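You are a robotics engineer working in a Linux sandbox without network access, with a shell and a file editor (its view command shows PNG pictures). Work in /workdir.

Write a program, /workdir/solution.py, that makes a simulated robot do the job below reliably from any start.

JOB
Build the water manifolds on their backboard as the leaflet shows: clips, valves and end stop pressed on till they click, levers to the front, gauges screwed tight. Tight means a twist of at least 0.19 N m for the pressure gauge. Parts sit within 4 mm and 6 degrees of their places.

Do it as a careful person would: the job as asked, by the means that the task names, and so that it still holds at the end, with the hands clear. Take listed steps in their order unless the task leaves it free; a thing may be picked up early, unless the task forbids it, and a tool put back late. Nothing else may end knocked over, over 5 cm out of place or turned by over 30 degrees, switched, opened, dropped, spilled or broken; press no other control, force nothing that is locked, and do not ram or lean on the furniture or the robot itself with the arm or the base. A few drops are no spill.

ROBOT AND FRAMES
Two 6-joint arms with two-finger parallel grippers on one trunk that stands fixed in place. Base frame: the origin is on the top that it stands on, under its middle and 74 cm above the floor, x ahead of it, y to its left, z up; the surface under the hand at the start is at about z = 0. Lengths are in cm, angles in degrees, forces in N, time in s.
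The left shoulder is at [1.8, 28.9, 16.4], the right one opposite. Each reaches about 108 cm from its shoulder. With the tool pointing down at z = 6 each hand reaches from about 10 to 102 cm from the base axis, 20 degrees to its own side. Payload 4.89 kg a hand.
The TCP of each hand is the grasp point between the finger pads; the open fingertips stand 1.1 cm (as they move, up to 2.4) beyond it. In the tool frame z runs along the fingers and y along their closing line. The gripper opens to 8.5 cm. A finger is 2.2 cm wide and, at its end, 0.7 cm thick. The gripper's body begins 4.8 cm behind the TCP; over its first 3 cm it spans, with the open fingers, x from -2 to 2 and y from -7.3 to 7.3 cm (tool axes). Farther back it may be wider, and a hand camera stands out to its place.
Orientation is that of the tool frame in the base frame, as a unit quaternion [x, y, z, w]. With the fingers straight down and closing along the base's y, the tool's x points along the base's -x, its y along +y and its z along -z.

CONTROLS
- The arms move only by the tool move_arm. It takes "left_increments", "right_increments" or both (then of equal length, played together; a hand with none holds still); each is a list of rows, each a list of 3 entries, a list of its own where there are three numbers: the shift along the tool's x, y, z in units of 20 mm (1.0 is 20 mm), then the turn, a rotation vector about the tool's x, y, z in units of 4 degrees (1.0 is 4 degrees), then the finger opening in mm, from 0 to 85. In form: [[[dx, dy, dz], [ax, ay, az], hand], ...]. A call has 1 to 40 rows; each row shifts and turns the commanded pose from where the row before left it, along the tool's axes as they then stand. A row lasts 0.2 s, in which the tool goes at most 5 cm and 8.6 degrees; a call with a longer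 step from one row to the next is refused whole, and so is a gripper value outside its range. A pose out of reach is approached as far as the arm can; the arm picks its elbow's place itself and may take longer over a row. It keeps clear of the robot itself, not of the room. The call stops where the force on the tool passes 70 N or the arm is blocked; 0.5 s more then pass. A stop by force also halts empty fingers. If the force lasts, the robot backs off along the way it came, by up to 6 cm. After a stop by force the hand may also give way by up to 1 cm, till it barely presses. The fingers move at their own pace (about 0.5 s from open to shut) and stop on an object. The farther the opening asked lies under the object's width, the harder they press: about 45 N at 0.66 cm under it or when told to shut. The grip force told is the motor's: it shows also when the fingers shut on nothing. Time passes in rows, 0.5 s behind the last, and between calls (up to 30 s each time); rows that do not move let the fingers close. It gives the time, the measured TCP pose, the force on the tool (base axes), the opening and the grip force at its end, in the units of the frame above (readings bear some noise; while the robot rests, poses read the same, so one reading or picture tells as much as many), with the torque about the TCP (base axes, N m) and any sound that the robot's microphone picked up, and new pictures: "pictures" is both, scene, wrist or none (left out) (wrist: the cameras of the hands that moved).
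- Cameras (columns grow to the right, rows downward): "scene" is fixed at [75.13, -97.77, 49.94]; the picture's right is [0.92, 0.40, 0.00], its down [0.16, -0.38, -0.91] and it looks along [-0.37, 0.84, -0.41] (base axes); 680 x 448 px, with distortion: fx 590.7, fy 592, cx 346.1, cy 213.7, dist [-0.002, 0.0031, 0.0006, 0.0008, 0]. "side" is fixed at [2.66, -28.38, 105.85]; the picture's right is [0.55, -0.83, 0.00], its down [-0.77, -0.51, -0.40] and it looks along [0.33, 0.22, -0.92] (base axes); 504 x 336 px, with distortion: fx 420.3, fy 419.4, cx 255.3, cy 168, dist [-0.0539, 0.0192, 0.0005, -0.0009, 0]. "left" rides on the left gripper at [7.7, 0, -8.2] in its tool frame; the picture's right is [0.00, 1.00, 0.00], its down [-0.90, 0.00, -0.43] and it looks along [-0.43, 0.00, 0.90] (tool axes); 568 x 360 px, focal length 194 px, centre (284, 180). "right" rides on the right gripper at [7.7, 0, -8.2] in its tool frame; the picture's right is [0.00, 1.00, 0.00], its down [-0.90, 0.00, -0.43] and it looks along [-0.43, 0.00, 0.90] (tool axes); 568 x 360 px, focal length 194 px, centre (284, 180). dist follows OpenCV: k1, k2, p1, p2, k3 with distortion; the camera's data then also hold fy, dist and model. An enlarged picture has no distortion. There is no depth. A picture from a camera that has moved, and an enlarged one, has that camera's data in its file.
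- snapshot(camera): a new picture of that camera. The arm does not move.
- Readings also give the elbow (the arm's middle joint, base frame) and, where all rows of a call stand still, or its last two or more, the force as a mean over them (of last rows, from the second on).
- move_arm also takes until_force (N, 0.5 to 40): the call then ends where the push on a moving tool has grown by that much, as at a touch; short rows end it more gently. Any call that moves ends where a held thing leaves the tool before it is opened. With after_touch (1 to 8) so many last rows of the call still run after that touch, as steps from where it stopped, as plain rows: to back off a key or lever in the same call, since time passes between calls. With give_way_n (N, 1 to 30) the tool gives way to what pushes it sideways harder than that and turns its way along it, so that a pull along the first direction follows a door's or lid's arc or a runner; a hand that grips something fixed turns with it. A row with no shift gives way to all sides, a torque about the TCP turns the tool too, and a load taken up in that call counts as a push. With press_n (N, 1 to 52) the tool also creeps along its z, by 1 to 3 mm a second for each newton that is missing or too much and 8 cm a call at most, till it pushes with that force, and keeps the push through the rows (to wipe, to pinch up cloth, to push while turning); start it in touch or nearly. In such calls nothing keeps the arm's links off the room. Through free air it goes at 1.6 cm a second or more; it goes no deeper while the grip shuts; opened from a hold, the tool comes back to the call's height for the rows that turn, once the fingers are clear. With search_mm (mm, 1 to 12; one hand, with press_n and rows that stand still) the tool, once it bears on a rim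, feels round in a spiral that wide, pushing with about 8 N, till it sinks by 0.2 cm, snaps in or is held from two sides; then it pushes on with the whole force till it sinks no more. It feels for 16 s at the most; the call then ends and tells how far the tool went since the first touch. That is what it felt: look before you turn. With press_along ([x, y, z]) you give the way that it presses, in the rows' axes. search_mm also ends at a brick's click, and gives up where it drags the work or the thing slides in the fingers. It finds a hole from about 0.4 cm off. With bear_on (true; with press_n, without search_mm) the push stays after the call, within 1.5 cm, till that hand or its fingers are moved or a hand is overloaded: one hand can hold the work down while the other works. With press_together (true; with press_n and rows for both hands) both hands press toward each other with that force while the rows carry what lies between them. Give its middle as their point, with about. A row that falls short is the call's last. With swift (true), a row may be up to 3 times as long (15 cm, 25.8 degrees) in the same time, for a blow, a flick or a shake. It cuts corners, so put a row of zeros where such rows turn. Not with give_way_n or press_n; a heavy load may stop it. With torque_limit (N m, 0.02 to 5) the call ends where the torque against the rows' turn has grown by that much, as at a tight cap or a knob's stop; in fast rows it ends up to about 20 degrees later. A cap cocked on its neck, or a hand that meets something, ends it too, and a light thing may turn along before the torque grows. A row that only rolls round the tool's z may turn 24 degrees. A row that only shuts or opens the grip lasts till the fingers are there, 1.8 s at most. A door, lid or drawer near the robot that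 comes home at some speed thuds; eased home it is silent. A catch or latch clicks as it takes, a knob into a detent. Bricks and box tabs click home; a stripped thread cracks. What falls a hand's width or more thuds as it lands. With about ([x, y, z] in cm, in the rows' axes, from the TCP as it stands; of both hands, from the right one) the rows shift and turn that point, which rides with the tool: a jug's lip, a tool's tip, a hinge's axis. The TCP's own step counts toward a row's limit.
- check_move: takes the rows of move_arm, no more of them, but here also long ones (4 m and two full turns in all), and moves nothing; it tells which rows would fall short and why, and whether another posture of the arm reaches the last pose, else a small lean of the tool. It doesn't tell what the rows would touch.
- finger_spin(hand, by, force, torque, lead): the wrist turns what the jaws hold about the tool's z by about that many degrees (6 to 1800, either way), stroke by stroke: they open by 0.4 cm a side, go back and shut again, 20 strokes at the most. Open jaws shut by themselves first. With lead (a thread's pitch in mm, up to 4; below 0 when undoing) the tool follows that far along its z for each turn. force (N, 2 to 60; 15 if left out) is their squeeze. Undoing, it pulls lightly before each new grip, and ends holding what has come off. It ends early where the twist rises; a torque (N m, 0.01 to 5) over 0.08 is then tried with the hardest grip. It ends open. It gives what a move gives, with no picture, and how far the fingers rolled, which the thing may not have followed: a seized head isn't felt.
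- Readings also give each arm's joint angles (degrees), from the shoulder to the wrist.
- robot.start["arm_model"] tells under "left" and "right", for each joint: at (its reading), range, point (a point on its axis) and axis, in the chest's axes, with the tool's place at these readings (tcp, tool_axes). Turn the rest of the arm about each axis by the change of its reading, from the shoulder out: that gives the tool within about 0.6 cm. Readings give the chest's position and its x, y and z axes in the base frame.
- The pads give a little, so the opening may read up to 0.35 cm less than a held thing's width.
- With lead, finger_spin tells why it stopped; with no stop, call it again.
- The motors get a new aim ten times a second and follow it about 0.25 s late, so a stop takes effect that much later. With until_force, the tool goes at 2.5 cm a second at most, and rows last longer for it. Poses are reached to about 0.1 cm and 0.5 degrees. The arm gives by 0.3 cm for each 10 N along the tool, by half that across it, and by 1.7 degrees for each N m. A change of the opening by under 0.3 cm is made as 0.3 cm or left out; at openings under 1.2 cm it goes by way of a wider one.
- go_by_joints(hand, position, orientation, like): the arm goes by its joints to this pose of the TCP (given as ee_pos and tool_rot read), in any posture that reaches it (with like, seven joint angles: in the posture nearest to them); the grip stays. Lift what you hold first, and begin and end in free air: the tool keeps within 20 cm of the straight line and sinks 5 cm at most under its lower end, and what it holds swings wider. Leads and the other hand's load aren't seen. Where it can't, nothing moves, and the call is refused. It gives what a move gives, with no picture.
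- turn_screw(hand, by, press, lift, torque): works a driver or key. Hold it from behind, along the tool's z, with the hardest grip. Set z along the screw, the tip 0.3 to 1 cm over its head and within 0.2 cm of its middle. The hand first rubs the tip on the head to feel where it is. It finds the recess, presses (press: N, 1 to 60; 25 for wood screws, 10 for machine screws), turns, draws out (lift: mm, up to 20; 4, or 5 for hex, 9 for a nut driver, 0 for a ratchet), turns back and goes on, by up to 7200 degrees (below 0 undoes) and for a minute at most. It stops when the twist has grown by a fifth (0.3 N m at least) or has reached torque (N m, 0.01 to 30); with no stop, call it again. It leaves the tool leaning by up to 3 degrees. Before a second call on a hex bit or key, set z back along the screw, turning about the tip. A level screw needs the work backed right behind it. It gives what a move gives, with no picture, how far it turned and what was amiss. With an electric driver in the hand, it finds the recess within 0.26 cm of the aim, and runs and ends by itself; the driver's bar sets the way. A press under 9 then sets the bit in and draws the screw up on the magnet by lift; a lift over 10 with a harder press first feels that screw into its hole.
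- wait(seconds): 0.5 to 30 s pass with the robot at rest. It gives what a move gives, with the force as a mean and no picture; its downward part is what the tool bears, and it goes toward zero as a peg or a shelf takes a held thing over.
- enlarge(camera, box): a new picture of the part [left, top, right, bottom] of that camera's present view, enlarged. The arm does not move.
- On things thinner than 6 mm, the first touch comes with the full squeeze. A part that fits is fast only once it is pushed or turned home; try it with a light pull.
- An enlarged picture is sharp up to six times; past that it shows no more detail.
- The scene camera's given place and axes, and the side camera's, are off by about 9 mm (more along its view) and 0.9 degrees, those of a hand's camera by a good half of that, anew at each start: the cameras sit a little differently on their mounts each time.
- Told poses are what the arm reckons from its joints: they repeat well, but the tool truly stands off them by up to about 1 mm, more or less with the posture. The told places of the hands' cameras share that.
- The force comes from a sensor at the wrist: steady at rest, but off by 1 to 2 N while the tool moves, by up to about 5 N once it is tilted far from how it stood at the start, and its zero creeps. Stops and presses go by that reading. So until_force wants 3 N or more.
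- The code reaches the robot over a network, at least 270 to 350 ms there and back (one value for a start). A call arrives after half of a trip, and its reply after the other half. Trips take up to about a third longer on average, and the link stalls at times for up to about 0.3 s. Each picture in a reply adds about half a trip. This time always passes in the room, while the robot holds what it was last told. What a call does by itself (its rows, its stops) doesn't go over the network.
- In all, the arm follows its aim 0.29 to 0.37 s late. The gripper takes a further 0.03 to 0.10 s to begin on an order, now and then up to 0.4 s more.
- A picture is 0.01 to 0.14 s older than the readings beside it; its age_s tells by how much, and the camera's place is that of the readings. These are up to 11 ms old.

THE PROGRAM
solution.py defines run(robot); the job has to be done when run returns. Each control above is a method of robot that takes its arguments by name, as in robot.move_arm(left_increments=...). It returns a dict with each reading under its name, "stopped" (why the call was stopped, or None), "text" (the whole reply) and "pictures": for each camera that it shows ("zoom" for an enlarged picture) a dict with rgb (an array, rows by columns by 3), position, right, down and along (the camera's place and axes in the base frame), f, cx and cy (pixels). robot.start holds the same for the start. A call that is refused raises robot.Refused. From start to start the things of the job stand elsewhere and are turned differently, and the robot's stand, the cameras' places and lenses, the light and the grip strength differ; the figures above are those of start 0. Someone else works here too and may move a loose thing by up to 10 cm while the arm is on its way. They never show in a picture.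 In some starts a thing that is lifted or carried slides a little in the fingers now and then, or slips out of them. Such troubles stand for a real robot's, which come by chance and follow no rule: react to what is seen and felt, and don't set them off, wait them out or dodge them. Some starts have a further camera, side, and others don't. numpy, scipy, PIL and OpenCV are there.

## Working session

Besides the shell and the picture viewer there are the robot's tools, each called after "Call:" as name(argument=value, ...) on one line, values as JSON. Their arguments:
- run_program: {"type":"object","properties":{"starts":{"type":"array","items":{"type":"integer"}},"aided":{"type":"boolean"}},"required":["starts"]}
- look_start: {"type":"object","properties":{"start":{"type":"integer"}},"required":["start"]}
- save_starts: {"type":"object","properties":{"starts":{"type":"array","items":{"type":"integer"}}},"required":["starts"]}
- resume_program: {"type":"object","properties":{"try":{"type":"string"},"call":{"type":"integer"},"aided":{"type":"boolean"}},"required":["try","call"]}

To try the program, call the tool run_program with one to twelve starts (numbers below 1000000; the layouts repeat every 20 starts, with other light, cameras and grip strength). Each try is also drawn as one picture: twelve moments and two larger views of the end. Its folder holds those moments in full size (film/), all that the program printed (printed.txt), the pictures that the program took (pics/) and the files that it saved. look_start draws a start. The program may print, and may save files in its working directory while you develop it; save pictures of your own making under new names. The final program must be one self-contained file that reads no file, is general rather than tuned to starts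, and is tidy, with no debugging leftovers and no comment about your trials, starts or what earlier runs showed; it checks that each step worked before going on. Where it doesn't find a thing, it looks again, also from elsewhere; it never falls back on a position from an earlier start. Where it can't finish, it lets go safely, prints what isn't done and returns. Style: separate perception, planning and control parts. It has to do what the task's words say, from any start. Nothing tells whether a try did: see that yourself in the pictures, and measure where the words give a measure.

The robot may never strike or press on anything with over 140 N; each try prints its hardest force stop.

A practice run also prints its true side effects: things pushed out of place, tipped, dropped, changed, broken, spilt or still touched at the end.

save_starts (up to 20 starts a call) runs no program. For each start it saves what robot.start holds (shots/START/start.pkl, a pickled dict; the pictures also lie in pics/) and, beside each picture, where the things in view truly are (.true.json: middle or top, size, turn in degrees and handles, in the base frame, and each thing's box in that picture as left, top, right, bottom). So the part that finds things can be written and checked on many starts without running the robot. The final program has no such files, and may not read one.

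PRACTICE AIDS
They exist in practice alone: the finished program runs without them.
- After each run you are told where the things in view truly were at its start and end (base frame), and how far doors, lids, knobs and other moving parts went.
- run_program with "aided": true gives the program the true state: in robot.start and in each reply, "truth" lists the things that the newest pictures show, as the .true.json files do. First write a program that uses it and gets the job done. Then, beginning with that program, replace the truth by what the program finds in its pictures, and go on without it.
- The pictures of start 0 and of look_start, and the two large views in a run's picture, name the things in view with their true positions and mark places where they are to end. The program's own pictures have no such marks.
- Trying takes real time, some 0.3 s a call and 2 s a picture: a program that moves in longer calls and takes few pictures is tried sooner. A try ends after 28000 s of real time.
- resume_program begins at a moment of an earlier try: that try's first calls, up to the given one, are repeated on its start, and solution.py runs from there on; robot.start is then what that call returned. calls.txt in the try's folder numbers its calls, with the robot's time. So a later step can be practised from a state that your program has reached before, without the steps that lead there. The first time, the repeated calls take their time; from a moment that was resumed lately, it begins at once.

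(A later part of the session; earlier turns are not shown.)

```bash
cd /workdir && wc -l dev/src/*.py && cat dev/build.sh && cat dev/ed.py
```

```text
   201 dev/src/00_head.py
   215 dev/src/10_models.py
   526 dev/src/20_perception.py
   497 dev/src/30_planning.py
   307 dev/src/40_control.py
   530 dev/src/50_job.py
  2276 total
#!/bin/bash
# dev/sol.py = all sources (offline tests); solution.py = sources (+ dev wrapper with "dev" [DROP tuple: (p, modes, name parts)])
cd /workdir; cat dev/src/*.py > dev/sol.py
if [ "$1" = dev ]; then (cat dev/sol.py; echo "DROP = ${2:-None}"; cat dev/wrap.py) > solution.py; elif [ "$1" = final ]; then cp dev/sol.py solution.py; fi
def sub(f,a,b):
    f='/workdir/dev/src/'+{'h':'00_head','m':'10_models','p':'20_perception','l':'30_planning','c':'40_control','j':'50_job','w':'../wrap'}[f]+'.py'
    s=open(f).read(); assert s.count(a)==1,(f,s.count(a),a); open(f,'w').write(s.replace(a,b))
def between(f,a,b,new):
    """replace from the start of a up to (not including) b; b None = end"""
    f='/workdir/dev/src/'+{'h':'00_head','m':'10_models','p':'20_perception','l':'30_planning','c':'40_control','j':'50_job','w':'../wrap'}[f]+'.py'
    s=open(f).read(); assert s.count(a)==1,(f,s.count(a),a); i=s.index(a); j=len(s) if b is None else s.index(b,i+1)
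    open(f,'w').write(s[:i]+new+s[j:])
```

```bash
cd /workdir && cat dev/src/50_job.py
```

```text
# ======================================================================================
# Job
# ======================================================================================

ATTEMPTS = 24
TIGHT = 0.30                                 # N m asked of the wrist, for a margin over the 0.19 needed
THREAD_LEAD = 1.8                            # mm a turn
SURVEY = ((-34, 0), (0, -19), (33, -12), (35, 7))                # places round the board, in its frame
FARTHER = ((0, 0), (-26, -22), (-52, 0), (52, -4), (-36, 18), (38, 22), (22, -32), (-12, -34), (50, -24))


@dataclass(eq=False)
class Step:
    """One part of the leaflet: what goes where, and by which means it is made fast."""
    name: str
    kind: Kind
    means: str
    place: np.ndarray                        # in the board's frame, or in that of the step it is built on
    on: "Step" = None
    delivered: bool = False                  # a part has been brought to the place
    fastened: bool = False                   # it has clicked, or taken the full push or twist
    thing: Thing = None                      # the part, once it is seen to sit home
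    attempts: int = 0


def leaflet_steps():
    tubes = {colour: Step(kind.name, kind, "lay", shift(0, SADDLE_Y[colour], SADDLE_Z))
             for colour, kind in MANIFOLD.items()}
    clips = [Step(f"{side} clip", CLIP, "press", shift(x, 0, CLIP_Z))
             for side, x in (("left", -SADDLE_X), ("right", SADDLE_X))]
    outlets = {"red": (VALVE["red"], VALVE["red"], STOP), "blue": (VALVE["blue"],) * 3}
    fittings = [Step(f"{kind.name} on outlet {k + 1}", kind, "press", shift(STUB_X[k], 0, STUB_SEAT), tubes[colour])
                for colour in tubes for k, kind in enumerate(outlets[colour])]
    gauges = [Step(f"gauge on the {tube.name}", GAUGE, "screw", shift(PORT_X, 0, PORT_SEAT), tube)
              for tube in tubes.values()]
    return [*tubes.values(), *clips, *fittings, *gauges]


def deviation(thing, seat):
    """How a thing is off its seat: sideways, in height, in tilt and in heading."""
    local = inverse(seat) @ thing.pose
    twist = 0.0 if thing.kind.round else abs(wrap(heading(local[:, 0])))
    return (np.hypot(*local[:2, 3]), local[2, 3], angle_between(local[:3, 2], Z),
            min(twist, 180 - twist) if thing.kind is CLIP else twist)


def lined_up(thing, seat):
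    aside, _, tilt, twist = deviation(thing, seat)
    return aside < 0.35 and tilt < 6 and twist < 5.5


def sits_home(thing, seat):
    return lined_up(thing, seat) and abs(deviation(thing, seat)[1]) < 0.35


class Builder:
    def __init__(self, robot):
        self.link, self.bench = Link(robot), Bench()
        self.pilot = Pilot(self.link, self.bench)
        self.steps = leaflet_steps()
        self.trouble = []                    # places near which a lost thing should be
        self.setbacks = 0                    # after each, things are looked at from other sides

    def persist(self, action, *arguments):
        """Does something, and again if it goes wrong; tells whether it worked."""
        for _ in range(3):
            try:
                action(*arguments)
                return True
            except Setback as setback:
                print(setback)
                self.setbacks += 1
        return False

    # ---- getting to know the bench

    def get_ready(self):
        """Finds the board, the leaflet and the kit; an arm that can't be made ready is left out of the work."""
        arms = self.pilot.arms
        for arm in arms:
            arm.rise_to(42)
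        if not self.persist(self.find_board, [arm for arm in arms if not arm.flipped]):
            raise Setback("there is nothing to build on")
        for arm in [arm for arm in arms if arm.flipped]:
            stances = [downward((40, y * np.sign(arm.linkage.base[1]), 44), 180) for y in (30, 40, 50)]
            if not any(self.bench.wall_gap(tool[None, :3, 3])[0] > 20 and arm.unflip(tool) for tool in stances):
                arms.remove(arm)
        self.persist(self.find_leaflet)
        for arm in sorted(arms, key=lambda arm: np.linalg.norm(arm.linkage.base - self.bench.board.centre)):
            if not self.persist(self.calibrate, arm):
                arms.remove(arm)
        if not arms:
            raise Setback("neither arm is fit for the work")
        for place in SURVEY:
            self.persist(self.scan, self.on_board(*place), 56)

    @property
    def front(self):
        """The heading of a hand that looks down between the manifolds from both of its viewpoints."""
        return heading(-self.bench.board.pose[:, 1])

    def on_board(self, x, y, z=2.0):
        return apply(self.bench.board.pose, (x, y, z))

    def find_board(self, arms):
        """Till the board is seen, the wall behind it is unknown: the hands only turn and draw in."""
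        starts = {arm: arm.tool for arm in arms}
        for inward, yaw, arm in itertools.product((0.1, 0.3), (0, 50, -50), arms):
            tool = shift(*((arm.linkage.base - starts[arm][:3, 3]) * (inward, inward, 0))) @ starts[arm] @ turn(Z, yaw)
            if self.pilot.travel(arm, tool, right_of_way=False):
                for middle in (None, *apply(tool, [(0, aside, 40) for aside in (0, -26, 26)])):
                    for glimpse in detect([arm.view(middle, 84)], BOARD, [])[:2]:
                        self.bench.board = recognise_board([arm.view(glimpse.centre, 64)], glimpse)
                        if self.bench.board is not None:
                            return
        raise Setback("the backboard wasn't found")

    def find_leaflet(self):
        """The leaflet stands behind the board; till it is seen, the whole space there is taken for it."""
        board = self.bench.board

        def behind(places, _):
            x, y, _ = apply(inverse(board.pose), places).T
            return (np.abs(x) < 25) & (y > 10) & (y < WALL_Y - 4)

        self.bench.leaflet = Thing(LEAFLET, board.pose @ shift(y=19))
        for side in (0, 30, -30):
            views, _ = self.pilot.look(self.on_board(0, 13, 14), 66, yaw=self.front + side)
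            for leaflet in detect(views, LEAFLET, [], wanted=behind):
                if leaflet.score > SURE and angle_between(leaflet.pose[:3, 1], board.pose[:3, 1]) < 35:
                    self.bench.leaflet = leaflet
                    return

    def calibrate(self, arm):
        """Finds how a hand's camera sits, and ties the arm's reckoning to the board."""
        bench, views = self.bench, []
        inward = heading(arm.linkage.base - bench.board.centre) + self.varied(25)
        for x, height, side in ((0, 34, 0), (-12, 21, 75), (12, 30, 110), (12, 21, -75), (-12, 30, -110), (0, 23, 0)):
            for slack in (1.0, 0.7, 0.4):
                if self.pilot.travel(arm, viewpoint(arm, self.on_board(x, -1, 3), height, inward + side * slack)):
                    views.append(arm.view(self.on_board(x / 2, 0, 3), 1.45 * height))
                    break
        mount, board = calibrate(views, bench.board, [bench.leaflet], arm.mount) if views else (None, None)
        if len(views) < 3 or board.score < SURE:
            raise Setback(f"the {arm.side} camera couldn't be calibrated")
        arm.mount = mount
        if bench.footing:
            arm.offset = bench.board.pose[:3, 3] - board.pose[:3, 3]
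        else:
            bench.board = board
            bench.footing.append(board.centre[:2])

    def scan(self, target, span, first=None, yaw=None, sought=None):
        """Looks at a place and notes the loose things there."""
        views, arm = self.pilot.look(target, span, first, yaw)
        self.bench.update(views, sought)
        self.pilot.barred.clear()
        return views, arm

    def search(self, kind):
        """Looks for a missing thing: where it was lost, then all over the bench, from new sides each time."""
        lacking, close = self.bench.lacking(kind), 28 + 2 * bounds(kind.shape)[1]
        near = [thing.centre for thing in self.bench.loose if thing.kind in VALVE.values()][:1]
        block = [self.bench.block.centre] if self.bench.block else near
        places = [(place, span, self.side_to_look_from(side))
                  for side, span in enumerate((close, close + 20, close)) for place in self.trouble[::-1]]
        if self.bench.over_slab(np.reshape(self.trouble, (-1, 3)), 8).any():
            places[1:1] = [(self.on_board(x, 0), close, self.front) for x in (-7, 7)]
        if kind is STOP or kind in VALVE.values():
            places += [(place, close, self.side_to_look_from()) for place in block]
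        places += [(self.on_board(*place), max(close, 52), self.side_to_look_from()) for place in SURVEY + FARTHER]
        for place, span, yaw in places:
            try:
                self.scan(place, span, yaw=yaw, sought=kind)
            except Setback:
                continue
            if self.bench.lacking(kind) < lacking:
                return

    def inspect(self, thing, first):
        """A close look at a loose thing; gives it as now measured, with the views and the arm."""
        views, arm = self.scan(thing.centre, 24 + 1.3 * thing.radius, first, self.heading_for(thing), thing.kind)
        self.trouble = [thing.centre]
        found = [other for other in self.bench.loose if other.kind is thing.kind and other is not thing
                 and np.linalg.norm(other.centre - thing.centre) < 3]
        if thing in self.bench.loose:
            self.bench.loose.remove(thing)
        if not found:
            raise Setback(f"the {thing.kind.name} isn't where it was")
        return min(found, key=lambda other: np.linalg.norm(other.centre - thing.centre)), views, arm

    def varied(self, angle, further=0):
        """Nothing, or this angle to either side: it changes with each setback."""
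        return (0, angle, -angle)[(self.setbacks + further) % 3]

    def side_to_look_from(self, further=0):
        return 180 + self.varied(80, further)

    def heading_for(self, thing):
        """The heading of a hand that looks at a thing; a long one should cross its picture from left to right."""
        if thing.kind in MANIFOLD.values():
            return heading(thing.pose[:, 0]) + (90 if thing.pose[1, 0] > 0 else -90) + self.varied(35)
        if in_trough(thing, self.bench.board):
            return self.front + self.varied(30)
        return self.side_to_look_from() if self.setbacks else None

    # ---- handling

    def pick(self, thing, grasp, views):
        """Takes a thing, after a last look from right above it."""
        arm, bench = grasp.limb, self.bench
        if not self.pilot.travel(arm, backed(grasp.tool, HOVER)):
            raise Setback(f"there is no way to the {thing.kind.name}")
        view, others = arm.view(thing.centre, 10 + 2 * thing.radius), bench.things(thing)
        if agreement([view], thing, others)[1] > 0.3:
            latest = fit([*views, view], thing, others, reaches=(0.3, 0.15, 0.12))
            if agreement([view], latest, others)[0] < DOUBTFUL:
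                raise Setback(f"the {thing.kind.name} has moved")
            grasp.tool = shift(*(latest.centre - thing.centre)) @ grasp.tool
            if not thing.kind.round:
                grasp.tool = twisted(pose(latest.centre), (0, 0, 0, *rotation_vector(
                    latest.pose[:3, :3] @ thing.pose[:3, :3].T))) @ grasp.tool
            thing.pose = latest.pose
        arm.set_opening(grasp.opening)
        arm.feel(grasp.tool, 7, 0.4)
        if distance(arm.tool, grasp.tool) > 0.35:
            self.pilot.misses.append(grasp.tool)
            arm.withdraw(HOVER - distance(arm.tool, grasp.tool))
            raise Setback(f"the fingers met something on the way to the {thing.kind.name}")
        load = grasp.load(thing)
        missed = (inverse(arm.tool) @ grasp.tool)[:3, 3] * (1, 0, 1)
        arm.set_opening(SHUT)
        if abs(arm.opening - grasp.width + 0.05) > 0.4:
            self.pilot.misses.append(grasp.tool)
            bench.refuted.append(Thing(thing.kind, thing.pose))
            arm.set_opening(grasp.opening)
            arm.withdraw(HOVER)
            raise Setback(f"the fingers didn't shut on the {thing.kind.name}")
        bench.loose.remove(thing)
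        arm.load = Thing(thing.kind, shift(*missed) @ load.pose)
        first_sight = sight_in_hand(arm.view_of_load(), arm.held)
        return Thing(thing.kind, inverse(arm.tool) @ first_sight.pose, first_sight.score)

    def carry(self, arm, goal, first_sight):
        """Brings the held thing over its goal and gives the tool pose that sets it there, however it has slipped."""
        load, tool = arm.load, goal @ inverse(arm.load.pose)
        if not self.pilot.travel(arm, raised(tool, HOVER / 2)):
            raise Setback(f"there is no way for the {load.kind.name}")
        slip = slip_in_hand(arm.view_of_load(), Thing(load.kind, arm.tool @ first_sight.pose, first_sight.score),
                            arm.tool @ shift(z=tip_reach(arm.opening) - 0.8))
        load.pose = inverse(arm.tool) @ slip @ arm.held.pose
        tool = goal @ inverse(load.pose)
        if np.linalg.norm(rotation_vector(slip[:3, :3])) > 0.1:
            room = Room(self.bench)
            if room.gap(tool, arm.boxes(arm.opening + 1.0)) < 0 or not np.isfinite(arm.effort(tool, room)):
                raise Setback(f"the {load.kind.name} has swung in the fingers")
            arm.move([raised(tool, HOVER / 2)], 1.0)
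        return tool

    def let_go(self, arm):
        """Opens the fingers a little and draws the hand straight back."""
        arm.load = None
        arm.ease_off()
        if arm.asked == SHUT and arm.opening > 0.4:
            arm.set_opening(arm.opening + 1.0)
        arm.withdraw(HOVER)

    def put_down(self, arm, tool):
        arm.move([raised(tool, 1.5)], 1.5)
        arm.feel(raised(tool, -0.4), 4, 0.15)
        self.bench.loose.append(arm.held)
        self.let_go(arm)

    def clear(self, thing, arm, views):
        """Stands a thing up on a bare spot, or moves it there; tells whether there was a way."""
        plan = self.pilot.feasible(lambda arms, room: clearing_plans(arms, thing, self.bench, room), thing, arm)
        if plan is not None:
            grasp, goal = plan
            first_sight = self.pick(thing, grasp, views)
            self.put_down(grasp.limb, self.carry(grasp.limb, goal, first_sight))
        return plan is not None

    def drag(self, thing):
        """Draws a thing that the fingers can't get round to more open ground; tells whether there was a way."""
        for arm, tool, way in dragging_plans(self.pilot.arms, thing, Room(self.bench, thing)):
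            if self.pilot.travel(arm, backed(tool, HOVER)):
                arm.set_opening(SHUT)
                if arm.feel(raised(tool, 1.0), 5, 0.4):
                    arm.withdraw(HOVER / 2)
                    raise Setback(f"the fingers met something on the way to the {thing.kind.name}")
                arm.feel(raised(tool, -0.8), 4, 0.12)
                arm.wipe(way, 8)
                thing.pose = shift(*(way / 2)) @ thing.pose
                arm.withdraw(HOVER)
                return True
        return False

    def clear_one_of(self, things, insist=False):
        for thing in things:
            if thing in self.bench.loose:
                thing, views, arm = self.inspect(thing, None)
                if self.clear(thing, arm, views) or (insist and self.drag(thing)):
                    return True
        return False

    # ---- making fast

    def lay(self, arm, tool):
        arm.feel(raised(tool, -0.5), 8, 0.25)
        if arm.above(tool) > 0.35:
            arm.press(12, search_mm=4)
        return True

    def press(self, arm, tool):
        """Pushes a part on, harder and harder, till it clicks; where it bears on a rim, the way in is felt for."""
        clicks, kind = self.link.clicks, arm.load.kind
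        arm.feel(raised(tool, -0.2), 6, 0.15)
        if arm.above(tool) > (1.7 if kind is CLIP else 2.5):
            raise Setback("something is in the way")
        stroke = 1.7 if kind in VALVE.values() else 0.6
        for force, entered in ((22, stroke), (36, min(stroke, 1.1)), (50, min(stroke, 1.1))):
            if arm.above(tool) > entered:
                arm.press(20, search_mm=4)
            if arm.above(tool) < (0.15 if self.link.clicks > clicks else -0.8):
                break
            arm.press(force)
        return self.link.clicks > clicks

    def screw(self, arm, tool):
        """Starts the thread with the part held fast; the fingers open for a new stroke only once it resists a pull."""
        for again in (False, True, True):
            arm.roll(min(0.0, 45 - arm.reading("joint angles")[6]))
            arm.feel(pose(tool[:3, 3], arm.tool[:3, :3]), 4, 0.15)
            if arm.above(tool) > 1.7:
                raise Setback("something is in the way")
            if again or arm.above(tool) > 0.9:
                arm.press(10, search_mm=3)
            arm.roll(120, press_n=5)
            if arm.feel(raised(arm.tool, 1.2), 14, 0.12):
                return arm.screw(TIGHT, THREAD_LEAD)
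        raise Setback("the thread doesn't take")

    def reach_over(self, thing, tools, opening):
        """Brings a hand over the easiest of these poses round a mounted thing; gives the arm and the pose."""
        room = Room(self.bench, thing)
        options = [(arm.effort(tool, room) + 0.01 * distance(arm.tool, tool), arm, tool)
                   for arm in self.pilot.arms for tool in tools
                   if room.gap(raised(tool, -1.0), arm.boxes(opening)) > SNUG]
        for effort, arm, tool in sorted(options, key=lambda option: option[0]):
            if np.isfinite(effort) and self.pilot.travel(arm, raised(tool, HOVER / 2)):
                arm.set_opening(opening)
                return arm, tool
        raise Setback(f"no hand gets over the {thing.kind.name}")

    def push_home(self, thing):
        """Presses on a part's top with the shut fingertips, as hard as a push fit can need."""
        top = apply(thing.pose, (0, 0, corners(thing.kind.shape)[:, 2].max() + tip_reach(SHUT)))
        yaws = heading(self.bench.board.pose[:, 0]) + np.arange(0, 360, 90)
        arm, tool = self.reach_over(thing, [downward(top, yaw) for yaw in yaws], SHUT)
        arm.feel(raised(tool, -1.0), 6, 0.2)
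        for force in (30, 51):
            arm.press(force)
        self.let_go(arm)
        return True

    def tighten(self, thing):
        tools, (width, *_), _ = zip(*grips_from_above(thing))
        arm, tool = self.reach_over(thing, tools, width + 1.2)
        tight = not arm.feel(tool, 7, 0.4) and arm.screw(TIGHT, THREAD_LEAD)
        self.let_go(arm)
        return tight

    # ---- the steps

    def seat(self, step):
        return (self.bench.board.pose if step.on is None else step.on.thing.pose) @ step.place

    def sight_at_seat(self, step):
        """The part of a step as it now sits on or near its seat; None if it isn't there."""
        seat = self.seat(step)
        ideal = Thing(step.kind, seat)
        nearest = min(self.pilot.arms, key=lambda arm: distance(arm.tool, seat))
        views, _ = self.pilot.look(ideal.centre, 20 + 1.5 * ideal.radius, nearest, self.front)
        self.bench.loose = [thing for thing in self.bench.loose
                            if thing.kind is not step.kind or not overlap(thing, ideal)]
        others = self.bench.things(step.thing)
        sights = [fit(views, Thing(step.kind, raised(seat, z)), others, UPRIGHT, (0.5, 0.3, 0.2, 0.12))
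                  for z in (0.0, 0.9, 1.8)]
        best = measure(views, max(sights, key=lambda thing: thing.score), others)
        return best if best.score > DOUBTFUL else None

    def deliver(self, step):
        """Fetches a step's part and fits it; or, where something stands in the way of that, removes the hindrance."""
        bench, seat = self.bench, self.seat(step)
        if bench.lacking(step.kind) > 0:
            self.search(step.kind)
        thing = min((thing for thing in bench.loose if thing.kind is step.kind), default=None,
                    key=lambda thing: np.linalg.norm(thing.centre - seat[:3, 3]) + 100 * (thing.lean > 25))
        if thing is None:
            step.attempts += 4
            raise Setback(f"no {step.kind.name} was found")
        if sits_home(thing, seat):
            step.delivered, step.fastened = True, step.means == "lay"
            return
        squatters = [other for other in bench.loose if other is not thing
                     and any(overlap(Thing(step.kind, raised(seat, z)), other) for z in (0, 2, 4))]
        if self.clear_one_of(squatters, insist=True):
            return
        rough = self.pilot.feasible(lambda arms, room: mounting_plans(arms, thing, seat, room), thing)
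        thing, views, arm = self.inspect(thing, rough[0].limb if rough else None)
        plan = self.pilot.feasible(lambda arms, room: mounting_plans(arms, thing, seat, room), thing, arm)
        if plan is None:
            if not (self.clear(thing, arm, views) or self.clear_one_of(neighbours(bench, thing, seat))
                    or self.drag(thing)):
                raise Setback(f"the {thing.kind.name} can't be taken as it lies")
            return
        grasp, goal = plan
        first_sight = self.pick(thing, grasp, views)
        tool = self.carry(grasp.limb, goal, first_sight)
        self.trouble.append(seat[:3, 3])
        step.delivered, step.fastened = True, False
        step.fastened = getattr(self, step.means)(grasp.limb, tool)
        self.let_go(grasp.limb)

    def confirm(self, step):
        """Checks by eye that a part sits home, and makes it fast if it only stands in its place."""
        seat = self.seat(step)
        for last in (False, False, True):
            thing = self.sight_at_seat(step)
            if thing is None:
                step.delivered = False
                raise Setback("it isn't on its seat")
            if sits_home(thing, seat) and step.fastened:
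                if step.means == "lay":
                    seat = seat @ shift(x=np.clip((inverse(seat) @ thing.pose)[0, 3], -0.25, 0.25))
                step.thing = Thing(step.kind, seat)
                self.bench.mounted.append(step.thing)
                return
            self.bench.loose.append(thing)
            if last or step.means == "lay" or not lined_up(thing, seat):
                step.delivered = False
                aside, height, *angles = deviation(thing, seat)
                raise Setback(f"it sits {aside:.1f} cm aside, {height:.1f} cm high and {max(angles):.0f} degrees off")
            step.fastened = self.push_home(thing) if step.means == "press" else self.tighten(thing)

    def set_aside(self, arm):
        """Puts what a hand holds down on a bare spot."""
        held, room = arm.held, Room(self.bench)
        grasp = Grasp(arm, arm.tool, arm.opening, arm.opening + 1.0, 0.0)
        rotation = turnings(held, arm.tool, arm.boxes(grasp.opening))[1]
        rotation = held.pose[:3, :3] if rotation is None else rotation
        for goal in setting_down(grasp, arm.load, rotation, free_spots(self.bench, held, room), room):
            tool = goal @ inverse(arm.load.pose)
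            if self.pilot.travel(arm, raised(tool, HOVER / 2)):
                return self.put_down(arm, tool)
        self.put_down(arm, raised(arm.tool, -apply(held.pose, corners(held.kind.shape))[:, 2].min()))

    def recover(self):
        """Leaves both hands empty and clear of everything."""
        for arm in self.pilot.arms:
            if arm.load is not None:
                held, lost = arm.held, arm.opening < 0.4
                for step in self.steps:
                    if step.delivered and step.thing is None and step.kind is held.kind:
                        step.delivered = lost
                if lost:
                    self.trouble.append(held.centre * (1, 1, 0) + 3 * Z)
                    arm.load = None
                else:
                    arm.move([raised(arm.tool, HOVER / 2)], 1.0)
                    self.set_aside(arm)
            arm.rise_to(20)

    def review(self):
        """Looks over the board, and opens the steps again whose parts no longer sit home."""
        views, _ = self.pilot.look(self.on_board(0, 0, 9), 42, yaw=self.front)
        clipped = any(thing.kind is not MANIFOLD["red"] and thing.kind is not MANIFOLD["blue"]
                      for thing in self.bench.mounted)
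        for step in self.steps:
            if step.thing is None or (step.means == "lay" and clipped):
                continue
            sight = fit(views, step.thing, self.bench.things(step.thing), UPRIGHT, (0.4, 0.25, 0.15))
            if sight.score < SURE or not sits_home(sight, step.thing.pose):
                sight = self.sight_at_seat(step)
            if sight is None or not sits_home(sight, step.thing.pose):
                self.bench.mounted.remove(step.thing)
                step.thing = None

    def open_steps(self):
        return [step for step in self.steps if step.thing is None]

    def attempt(self, step):
        """One go at a step. The board is looked over at the end, and wherever things have gone wrong on it."""
        if not step.delivered:
            self.deliver(step)
        if step.delivered:
            self.confirm(step)
            if step.attempts > 2 or not self.open_steps():
                self.review()

    def build(self):
        """Works at the first open step, till all are done or one has been tried too often."""
        self.get_ready()
        upset = False
        while self.open_steps() and self.open_steps()[0].attempts < ATTEMPTS:
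            step = self.open_steps()[0]
            try:
                step.attempts += 1
                if upset:
                    self.recover()
                    if step.attempts % 4 == 0:
                        self.review()
                upset = False
                self.attempt(self.open_steps()[0])
            except Setback as setback:
                print(f"{step.name}: {setback}")
                self.setbacks, upset = self.setbacks + 1, True
        self.persist(self.recover)


def run(robot):
    builder = Builder(robot)
    try:
        builder.build()
    except Setback as reason:
        print(f"stopped: {reason}")
    undone = [step.name for step in builder.steps if step.thing is None]
    print("not done: " + ", ".join(undone) if undone else "all steps done and checked")
```

```bash
cd /workdir && cat dev/src/40_control.py
```

```text
# ======================================================================================
# Control
# ======================================================================================

SHUT = 0.0
GIVE = 0.03                                  # cm by which the arm yields to each newton along the tool


class Setback(Exception):
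    """Something didn't go as planned; the step can be tried again after a fresh look."""


class Link:
    """The robot's calls, with the newest readings and the clicks heard so far."""

    def __init__(self, robot):
        self.robot, self.readings, self.clicks = robot, dict(robot.start), 0

    def call(self, name, **arguments):
        try:
            reply = getattr(self.robot, name)(**arguments)
        except self.robot.Refused as refusal:
            raise Setback(f"the robot refused {name}: {refusal}") from refusal
        self.readings.update(reply)
        heard = str(reply.get("heard"))
        self.clicks += heard.count("snap") + heard.count("click")
        return reply


class Arm(Limb):
    """One arm with its gripper and its camera."""

    def __init__(self, link, side):
        self.link, self.side = link, side
        self.offset = np.zeros(3)            # from the arm's own reckoning to the frame shared by both
        self.asked = FULLY_OPEN
        self.load = None
        self.other = None
        start = link.robot.start
        chest = pose(start["chest position"], np.transpose(start["chest axes"]))
        super().__init__(side, Linkage(start["arm_model"][side], chest),
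                         inverse(self.tool) @ camera_pose(start["pictures"][side]))

    def reading(self, name):
        return np.array(self.link.readings[f"{self.side}_{name}"], float)

    @property
    def tool(self):
        return pose(self.reading("ee_pos") + self.offset, Rotation.from_quat(self.reading("tool_rot")).as_matrix())

    @property
    def opening(self):
        return float(self.reading("gripper_width"))

    @property
    def held(self):
        """The load, posed in the base frame."""
        return Thing(self.load.kind, self.tool @ self.load.pose)

    @property
    def balls(self):
        return self.linkage.balls(self.reading("joint angles"))

    @property
    def bulk(self):
        """Balls that cover the arm and what it holds."""
        return self.balls if self.load is None else self.swept([self.tool], self.load)

    @property
    def flipped(self):
        angles = self.linkage.solve(self.tool)
        return angles is None or np.abs(wrap(angles - self.reading("joint angles"))).max() > 30

    def rows(self, poses, step, swing=8.0):
        """The rows that lead the tool through these poses, at most so far and so much of a turn at a time."""
        rows, last = [], self.tool
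        for goal in poses:
            change = inverse(last) @ goal
            shove, twist = change[:3, 3], rotation_vector(change[:3, :3])
            count = int(max(np.linalg.norm(shove) / step, np.linalg.norm(twist) / swing)) + 1
            rows += [[(shove @ spin(twist * k / count) / count / 2).tolist(), (twist / count / 4).tolist(),
                      10 * self.asked] for k in range(count)]
            last = goal
        return rows

    def send(self, rows, **options):
        for first in range(0, len(rows), 40):
            reply = self.link.call("move_arm", **{f"{self.side}_increments": rows[first:first + 40]}, **options)
            if self.load is not None and self.opening < 0.4:
                raise Setback(f"the {self.load.kind.name} slipped out of the fingers")
            if reply["stopped"]:
                break
        return reply

    def stay(self, count, **options):
        return self.send([[[0, 0, 0], [0, 0, 0], 10 * self.asked]] * count, **options)

    def can_follow(self, legs):
        """The robot's own word on whether it can follow these lists of poses and keep clear of itself."""
        kept = [self.tool]
        for leg in legs:
            for here, after in zip(leg, leg[1:]):
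                change = inverse(kept[-1]) @ after
                if np.linalg.norm(change[:3, 3]) > 14 or np.linalg.norm(rotation_vector(change[:3, :3])) > 45:
                    kept.append(here)
            kept += leg[-1:]
        rows = self.rows(kept[1:], np.inf, np.inf)
        try:
            reply = self.link.call("check_move", **{f"{self.side}_increments": rows})
        except Setback:
            return False
        return not any("fall short" in key for key in reply)

    def move(self, poses, step=4.0):
        if len(poses) == 1 and np.abs(poses[0] - self.tool).max() < 0.02:
            return
        reply = self.send(self.rows(poses, step))
        if not reply["stopped"] and distance(self.tool, poses[-1]) > 0.3:
            reply = self.send(self.rows(poses[-1:], 1.0))
        if reply["stopped"] or distance(self.tool, poses[-1]) > 1.0:
            raise Setback(f"the {self.side} arm stopped short: {reply['stopped'] or 'out of reach'}")

    def rise_to(self, height):
        if self.tool[2, 3] < height:
            self.send(self.rows([raised(self.tool, height - self.tool[2, 3])], 3.0))

    def withdraw(self, by):
        """Draws the hand back along its fingers, as far of this as it goes."""
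        self.send(self.rows([backed(self.tool, by)], 2.0))

    def feel(self, goal, force, step):
        """Goes toward a pose till something pushes back; tells whether something did."""
        return bool(self.send(self.rows([goal], step), until_force=force)["stopped"])

    def above(self, tool):
        return self.tool[2, 3] - tool[2, 3]

    def set_opening(self, opening):
        if opening != self.asked:
            self.asked = min(opening, FULLY_OPEN)
            self.stay(2)

    def press(self, force, **options):
        self.stay(8, press_n=force, press_along=(-self.tool[2, :3]).tolist(), **options)

    def wipe(self, way, force):
        """Draws the fingertips along a level way while they press down."""
        rows = self.rows([self.tool] * 3 + [shift(*way) @ self.tool], 0.4)
        self.send(rows, press_n=force, press_along=(-self.tool[2, :3]).tolist())

    def ease_off(self):
        """Takes back most of a downward push, without pulling."""
        push = self.reading("contact_force")[2] - 5
        if push > 3:
            self.send(self.rows([raised(self.tool, GIVE * push)], 1.0))

    def roll(self, angle, **options):
        self.send(self.rows([self.tool @ turn(Z, angle)], 1.0, 12.0), **options)

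    def screw(self, torque, lead):
        """Turns what the fingers hold till it is tight; tells whether the twist rose to the torque."""
        for _ in range(4):
            reply = self.link.call("finger_spin", hand=self.side, by=900, force=25, torque=torque, lead=lead)
            self.asked = max(self.opening, SHUT)
            if "rose to the torque" in str(reply["stopped"]):
                return True
            if self.opening < 0.4:
                break
        return False

    def unflip(self, tool):
        """Swings round to face a pose, then goes there by the joints into the usual posture; tells whether it did."""
        like, hub, start = self.linkage.solve(tool), pose(self.linkage.base), self.tool
        swing = self.linkage.axes[0] * (like[0] - self.reading("joint angles")[0])
        inward = (self.linkage.base - start[:3, 3]) * (0.2, 0.2, 0)
        way = [twisted(hub, (0, 0, 0, *(share * swing))) @ shift(*(share * inward)) @ start
               for share in np.linspace(0.1, 1, 10)]
        if self.can_follow([way]):
            self.move(way)
        try:
            self.link.call("go_by_joints", hand=self.side, position=tool[:3, 3].tolist(),
                           orientation=Rotation.from_matrix(tool[:3, :3]).as_quat().tolist(), like=like.tolist())
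        except Setback:
            return False
        return not self.flipped

    def view(self, point=None, span=None):
        """A picture of the span round a point, or of all that the camera sees."""
        lens = self.link.robot.start["pictures"][self.side]
        size = np.array(lens["rgb"].shape[1::-1])
        local = None if point is None else apply(inverse(self.tool @ self.mount), point)
        if local is None or lens["f"] * span > 0.95 * size[0] * local[2]:
            picture = self.link.call("snapshot", camera=self.side)["pictures"][self.side]
        else:
            half = size / size[0] * max(lens["f"] * span / local[2], size[0] / 6) / 2
            middle = np.clip(local[:2] / local[2] * lens["f"] + (lens["cx"], lens["cy"]), half, size - half)
            frame = np.concatenate([middle - half, middle + half]).round().astype(int).tolist()
            picture = self.link.call("enlarge", camera=self.side, box=frame)["pictures"]["zoom"]
        joints = np.vstack([self.balls[Linkage.UPPER_ARM], self.other.balls])[:, :3]
        return View(picture, self.tool, self.opening, self.mount, joints)

    def view_of_load(self):
        return self.view(apply(self.tool, (0, 0, 2.5)), 15 + 0.6 * self.load.radius)


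class Pilot:
    """Moves the arms through the room, one at a time, and keeps the idle one out of the way."""

    def __init__(self, link, bench):
        self.bench = bench
        self.misses = []                     # tool poses at which a grasp has failed
        self.barred = set()                  # journeys found impossible since an arm last moved
        left, right = self.arms = [Arm(link, side) for side in ("left", "right")]
        left.other, right.other = right, left

    def path(self, arm, start, goal, room, load=None):
        return next(routes(arm, start, goal, room, arm.boxes(arm.asked if load is None else 5.0, load)), None)

    def travel(self, arm, goal, right_of_way=True):
        """Takes an arm to a pose by a clear way; tells whether there is one."""
        journey = (arm.side, goal.round().tobytes(), right_of_way)
        if journey in self.barred:
            return False
        room, boxes = Room(self.bench), arm.boxes(arm.opening, arm.load)
        direct = next(routes(arm, arm.tool, goal, room, boxes), None)
        if direct is not None:
            if right_of_way and self.make_way(arm.other, arm.swept([arm.tool, *sum(direct, [])], arm.load)):
                direct = next(routes(arm, arm.tool, goal, room, boxes), None)
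            detours = itertools.islice(routes(arm, arm.tool, goal, room, boxes, arm.other.bulk), 4)
            for legs in itertools.chain([direct] if direct else [], detours):
                if self.passes(arm, [arm.tool, *sum(legs, [])], arm.load) and arm.can_follow(legs):
                    self.barred.clear()
                    for leg in legs:
                        arm.move(leg, 4.0 if arm.load is None else 2.5)
                    return True
        self.barred.add(journey)
        return False

    def passes(self, arm, poses, load):
        """Whether a load, which the robot's own check doesn't see, keeps off the arm that doesn't hold it."""
        return (load is None and arm.other.load is None) or ball_gap(arm.swept(poses, load), arm.other.bulk) > 0

    def park(self, idle, swept):
        """Takes an arm farther from some space; tells whether it could, or None where no place is any better."""
        present = ball_gap(idle.balls[Linkage.MOVING], swept)
        if present < BERTH + 2 and idle in self.arms:
            places = [tool for gap, tool in parking_choices(idle, swept, Room(self.bench))[:6] if gap > present + 1]
            if places:
                return any(self.travel(idle, tool, right_of_way=False) for tool in places)
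        return None

    def make_way(self, idle, swept):
        """Moves the idle arm off the space that the other is about to sweep; tells whether that one had to move."""
        if self.park(idle, swept) is not False:
            return False
        refuge = parking_choices(idle, swept, Room(self.bench))[0][1]
        retreat = self.path(idle, idle.tool, refuge, Room(self.bench))
        yielded = bool(retreat and self.park(idle.other, idle.swept([idle.tool, *sum(retreat, [])])))
        if yielded:
            self.park(idle, swept)
        return yielded

    def groups(self, first):
        """The arms in the order in which to try them: together, or the given one before the other."""
        return [self.arms] if first is None else [[arm] for arm in sorted(self.arms, key=lambda arm: arm is not first)]

    def look(self, target, span, first=None, yaw=None):
        """A pair of views down on a place, and the arm that took them."""
        height = float(np.clip(0.62 * span, 19, 36))
        for arm, pair in itertools.chain(*(stereo_choices(group, target, height, Room(self.bench), yaw)
                                           for group in self.groups(first))):
            pair.sort(key=lambda tool: distance(tool, arm.tool))
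            views = []
            for tool in pair:
                if not self.travel(arm, tool):
                    break
                arm.set_opening(FULLY_OPEN)
                views.append(arm.view(target, span))
            else:
                return views, arm
        raise Setback("no camera gets over the place to be looked at")

    def unspoilt(self, plan):
        """Whether a plan's grasp is unlike any that has failed twice."""
        tool = plan[0].tool
        return sum(distance(tool, miss) < 0.7 and angle_between(tool[:3, 2], miss[:3, 2]) < 18
                   and abs(tool[:3, 1] @ miss[:3, 1]) > 0.95 for miss in self.misses) < 2

    def feasible(self, plans, thing, first=None):
        """The first of the (grasp, goal) pairs from plans(arms, room) that an arm can carry out."""
        whole, cleared = Room(self.bench), Room(self.bench, thing)
        for grasp, goal in itertools.chain(*(itertools.islice(filter(self.unspoilt, plans(arms, cleared)), 40)
                                             for arms in self.groups(first))):
            arm, load = grasp.limb, grasp.load(thing)
            release = goal @ inverse(load.pose)
            there = self.path(arm, arm.tool, backed(grasp.tool, HOVER), whole)
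            onward = there and self.path(arm, grasp.tool, raised(release, HOVER / 2), cleared, load)
            if onward:
                laden = [grasp.tool, *sum(onward, []), release]
                swept = np.vstack([arm.swept([arm.tool, *sum(there, [])]), arm.swept(laden, load)])
                if self.make_way(arm.other, swept):
                    there = self.path(arm, arm.tool, backed(grasp.tool, HOVER), whole) or there
                if self.passes(arm, laden, load) and arm.can_follow([*there, [grasp.tool], *onward, [release]]):
                    return grasp, goal
        return None
```

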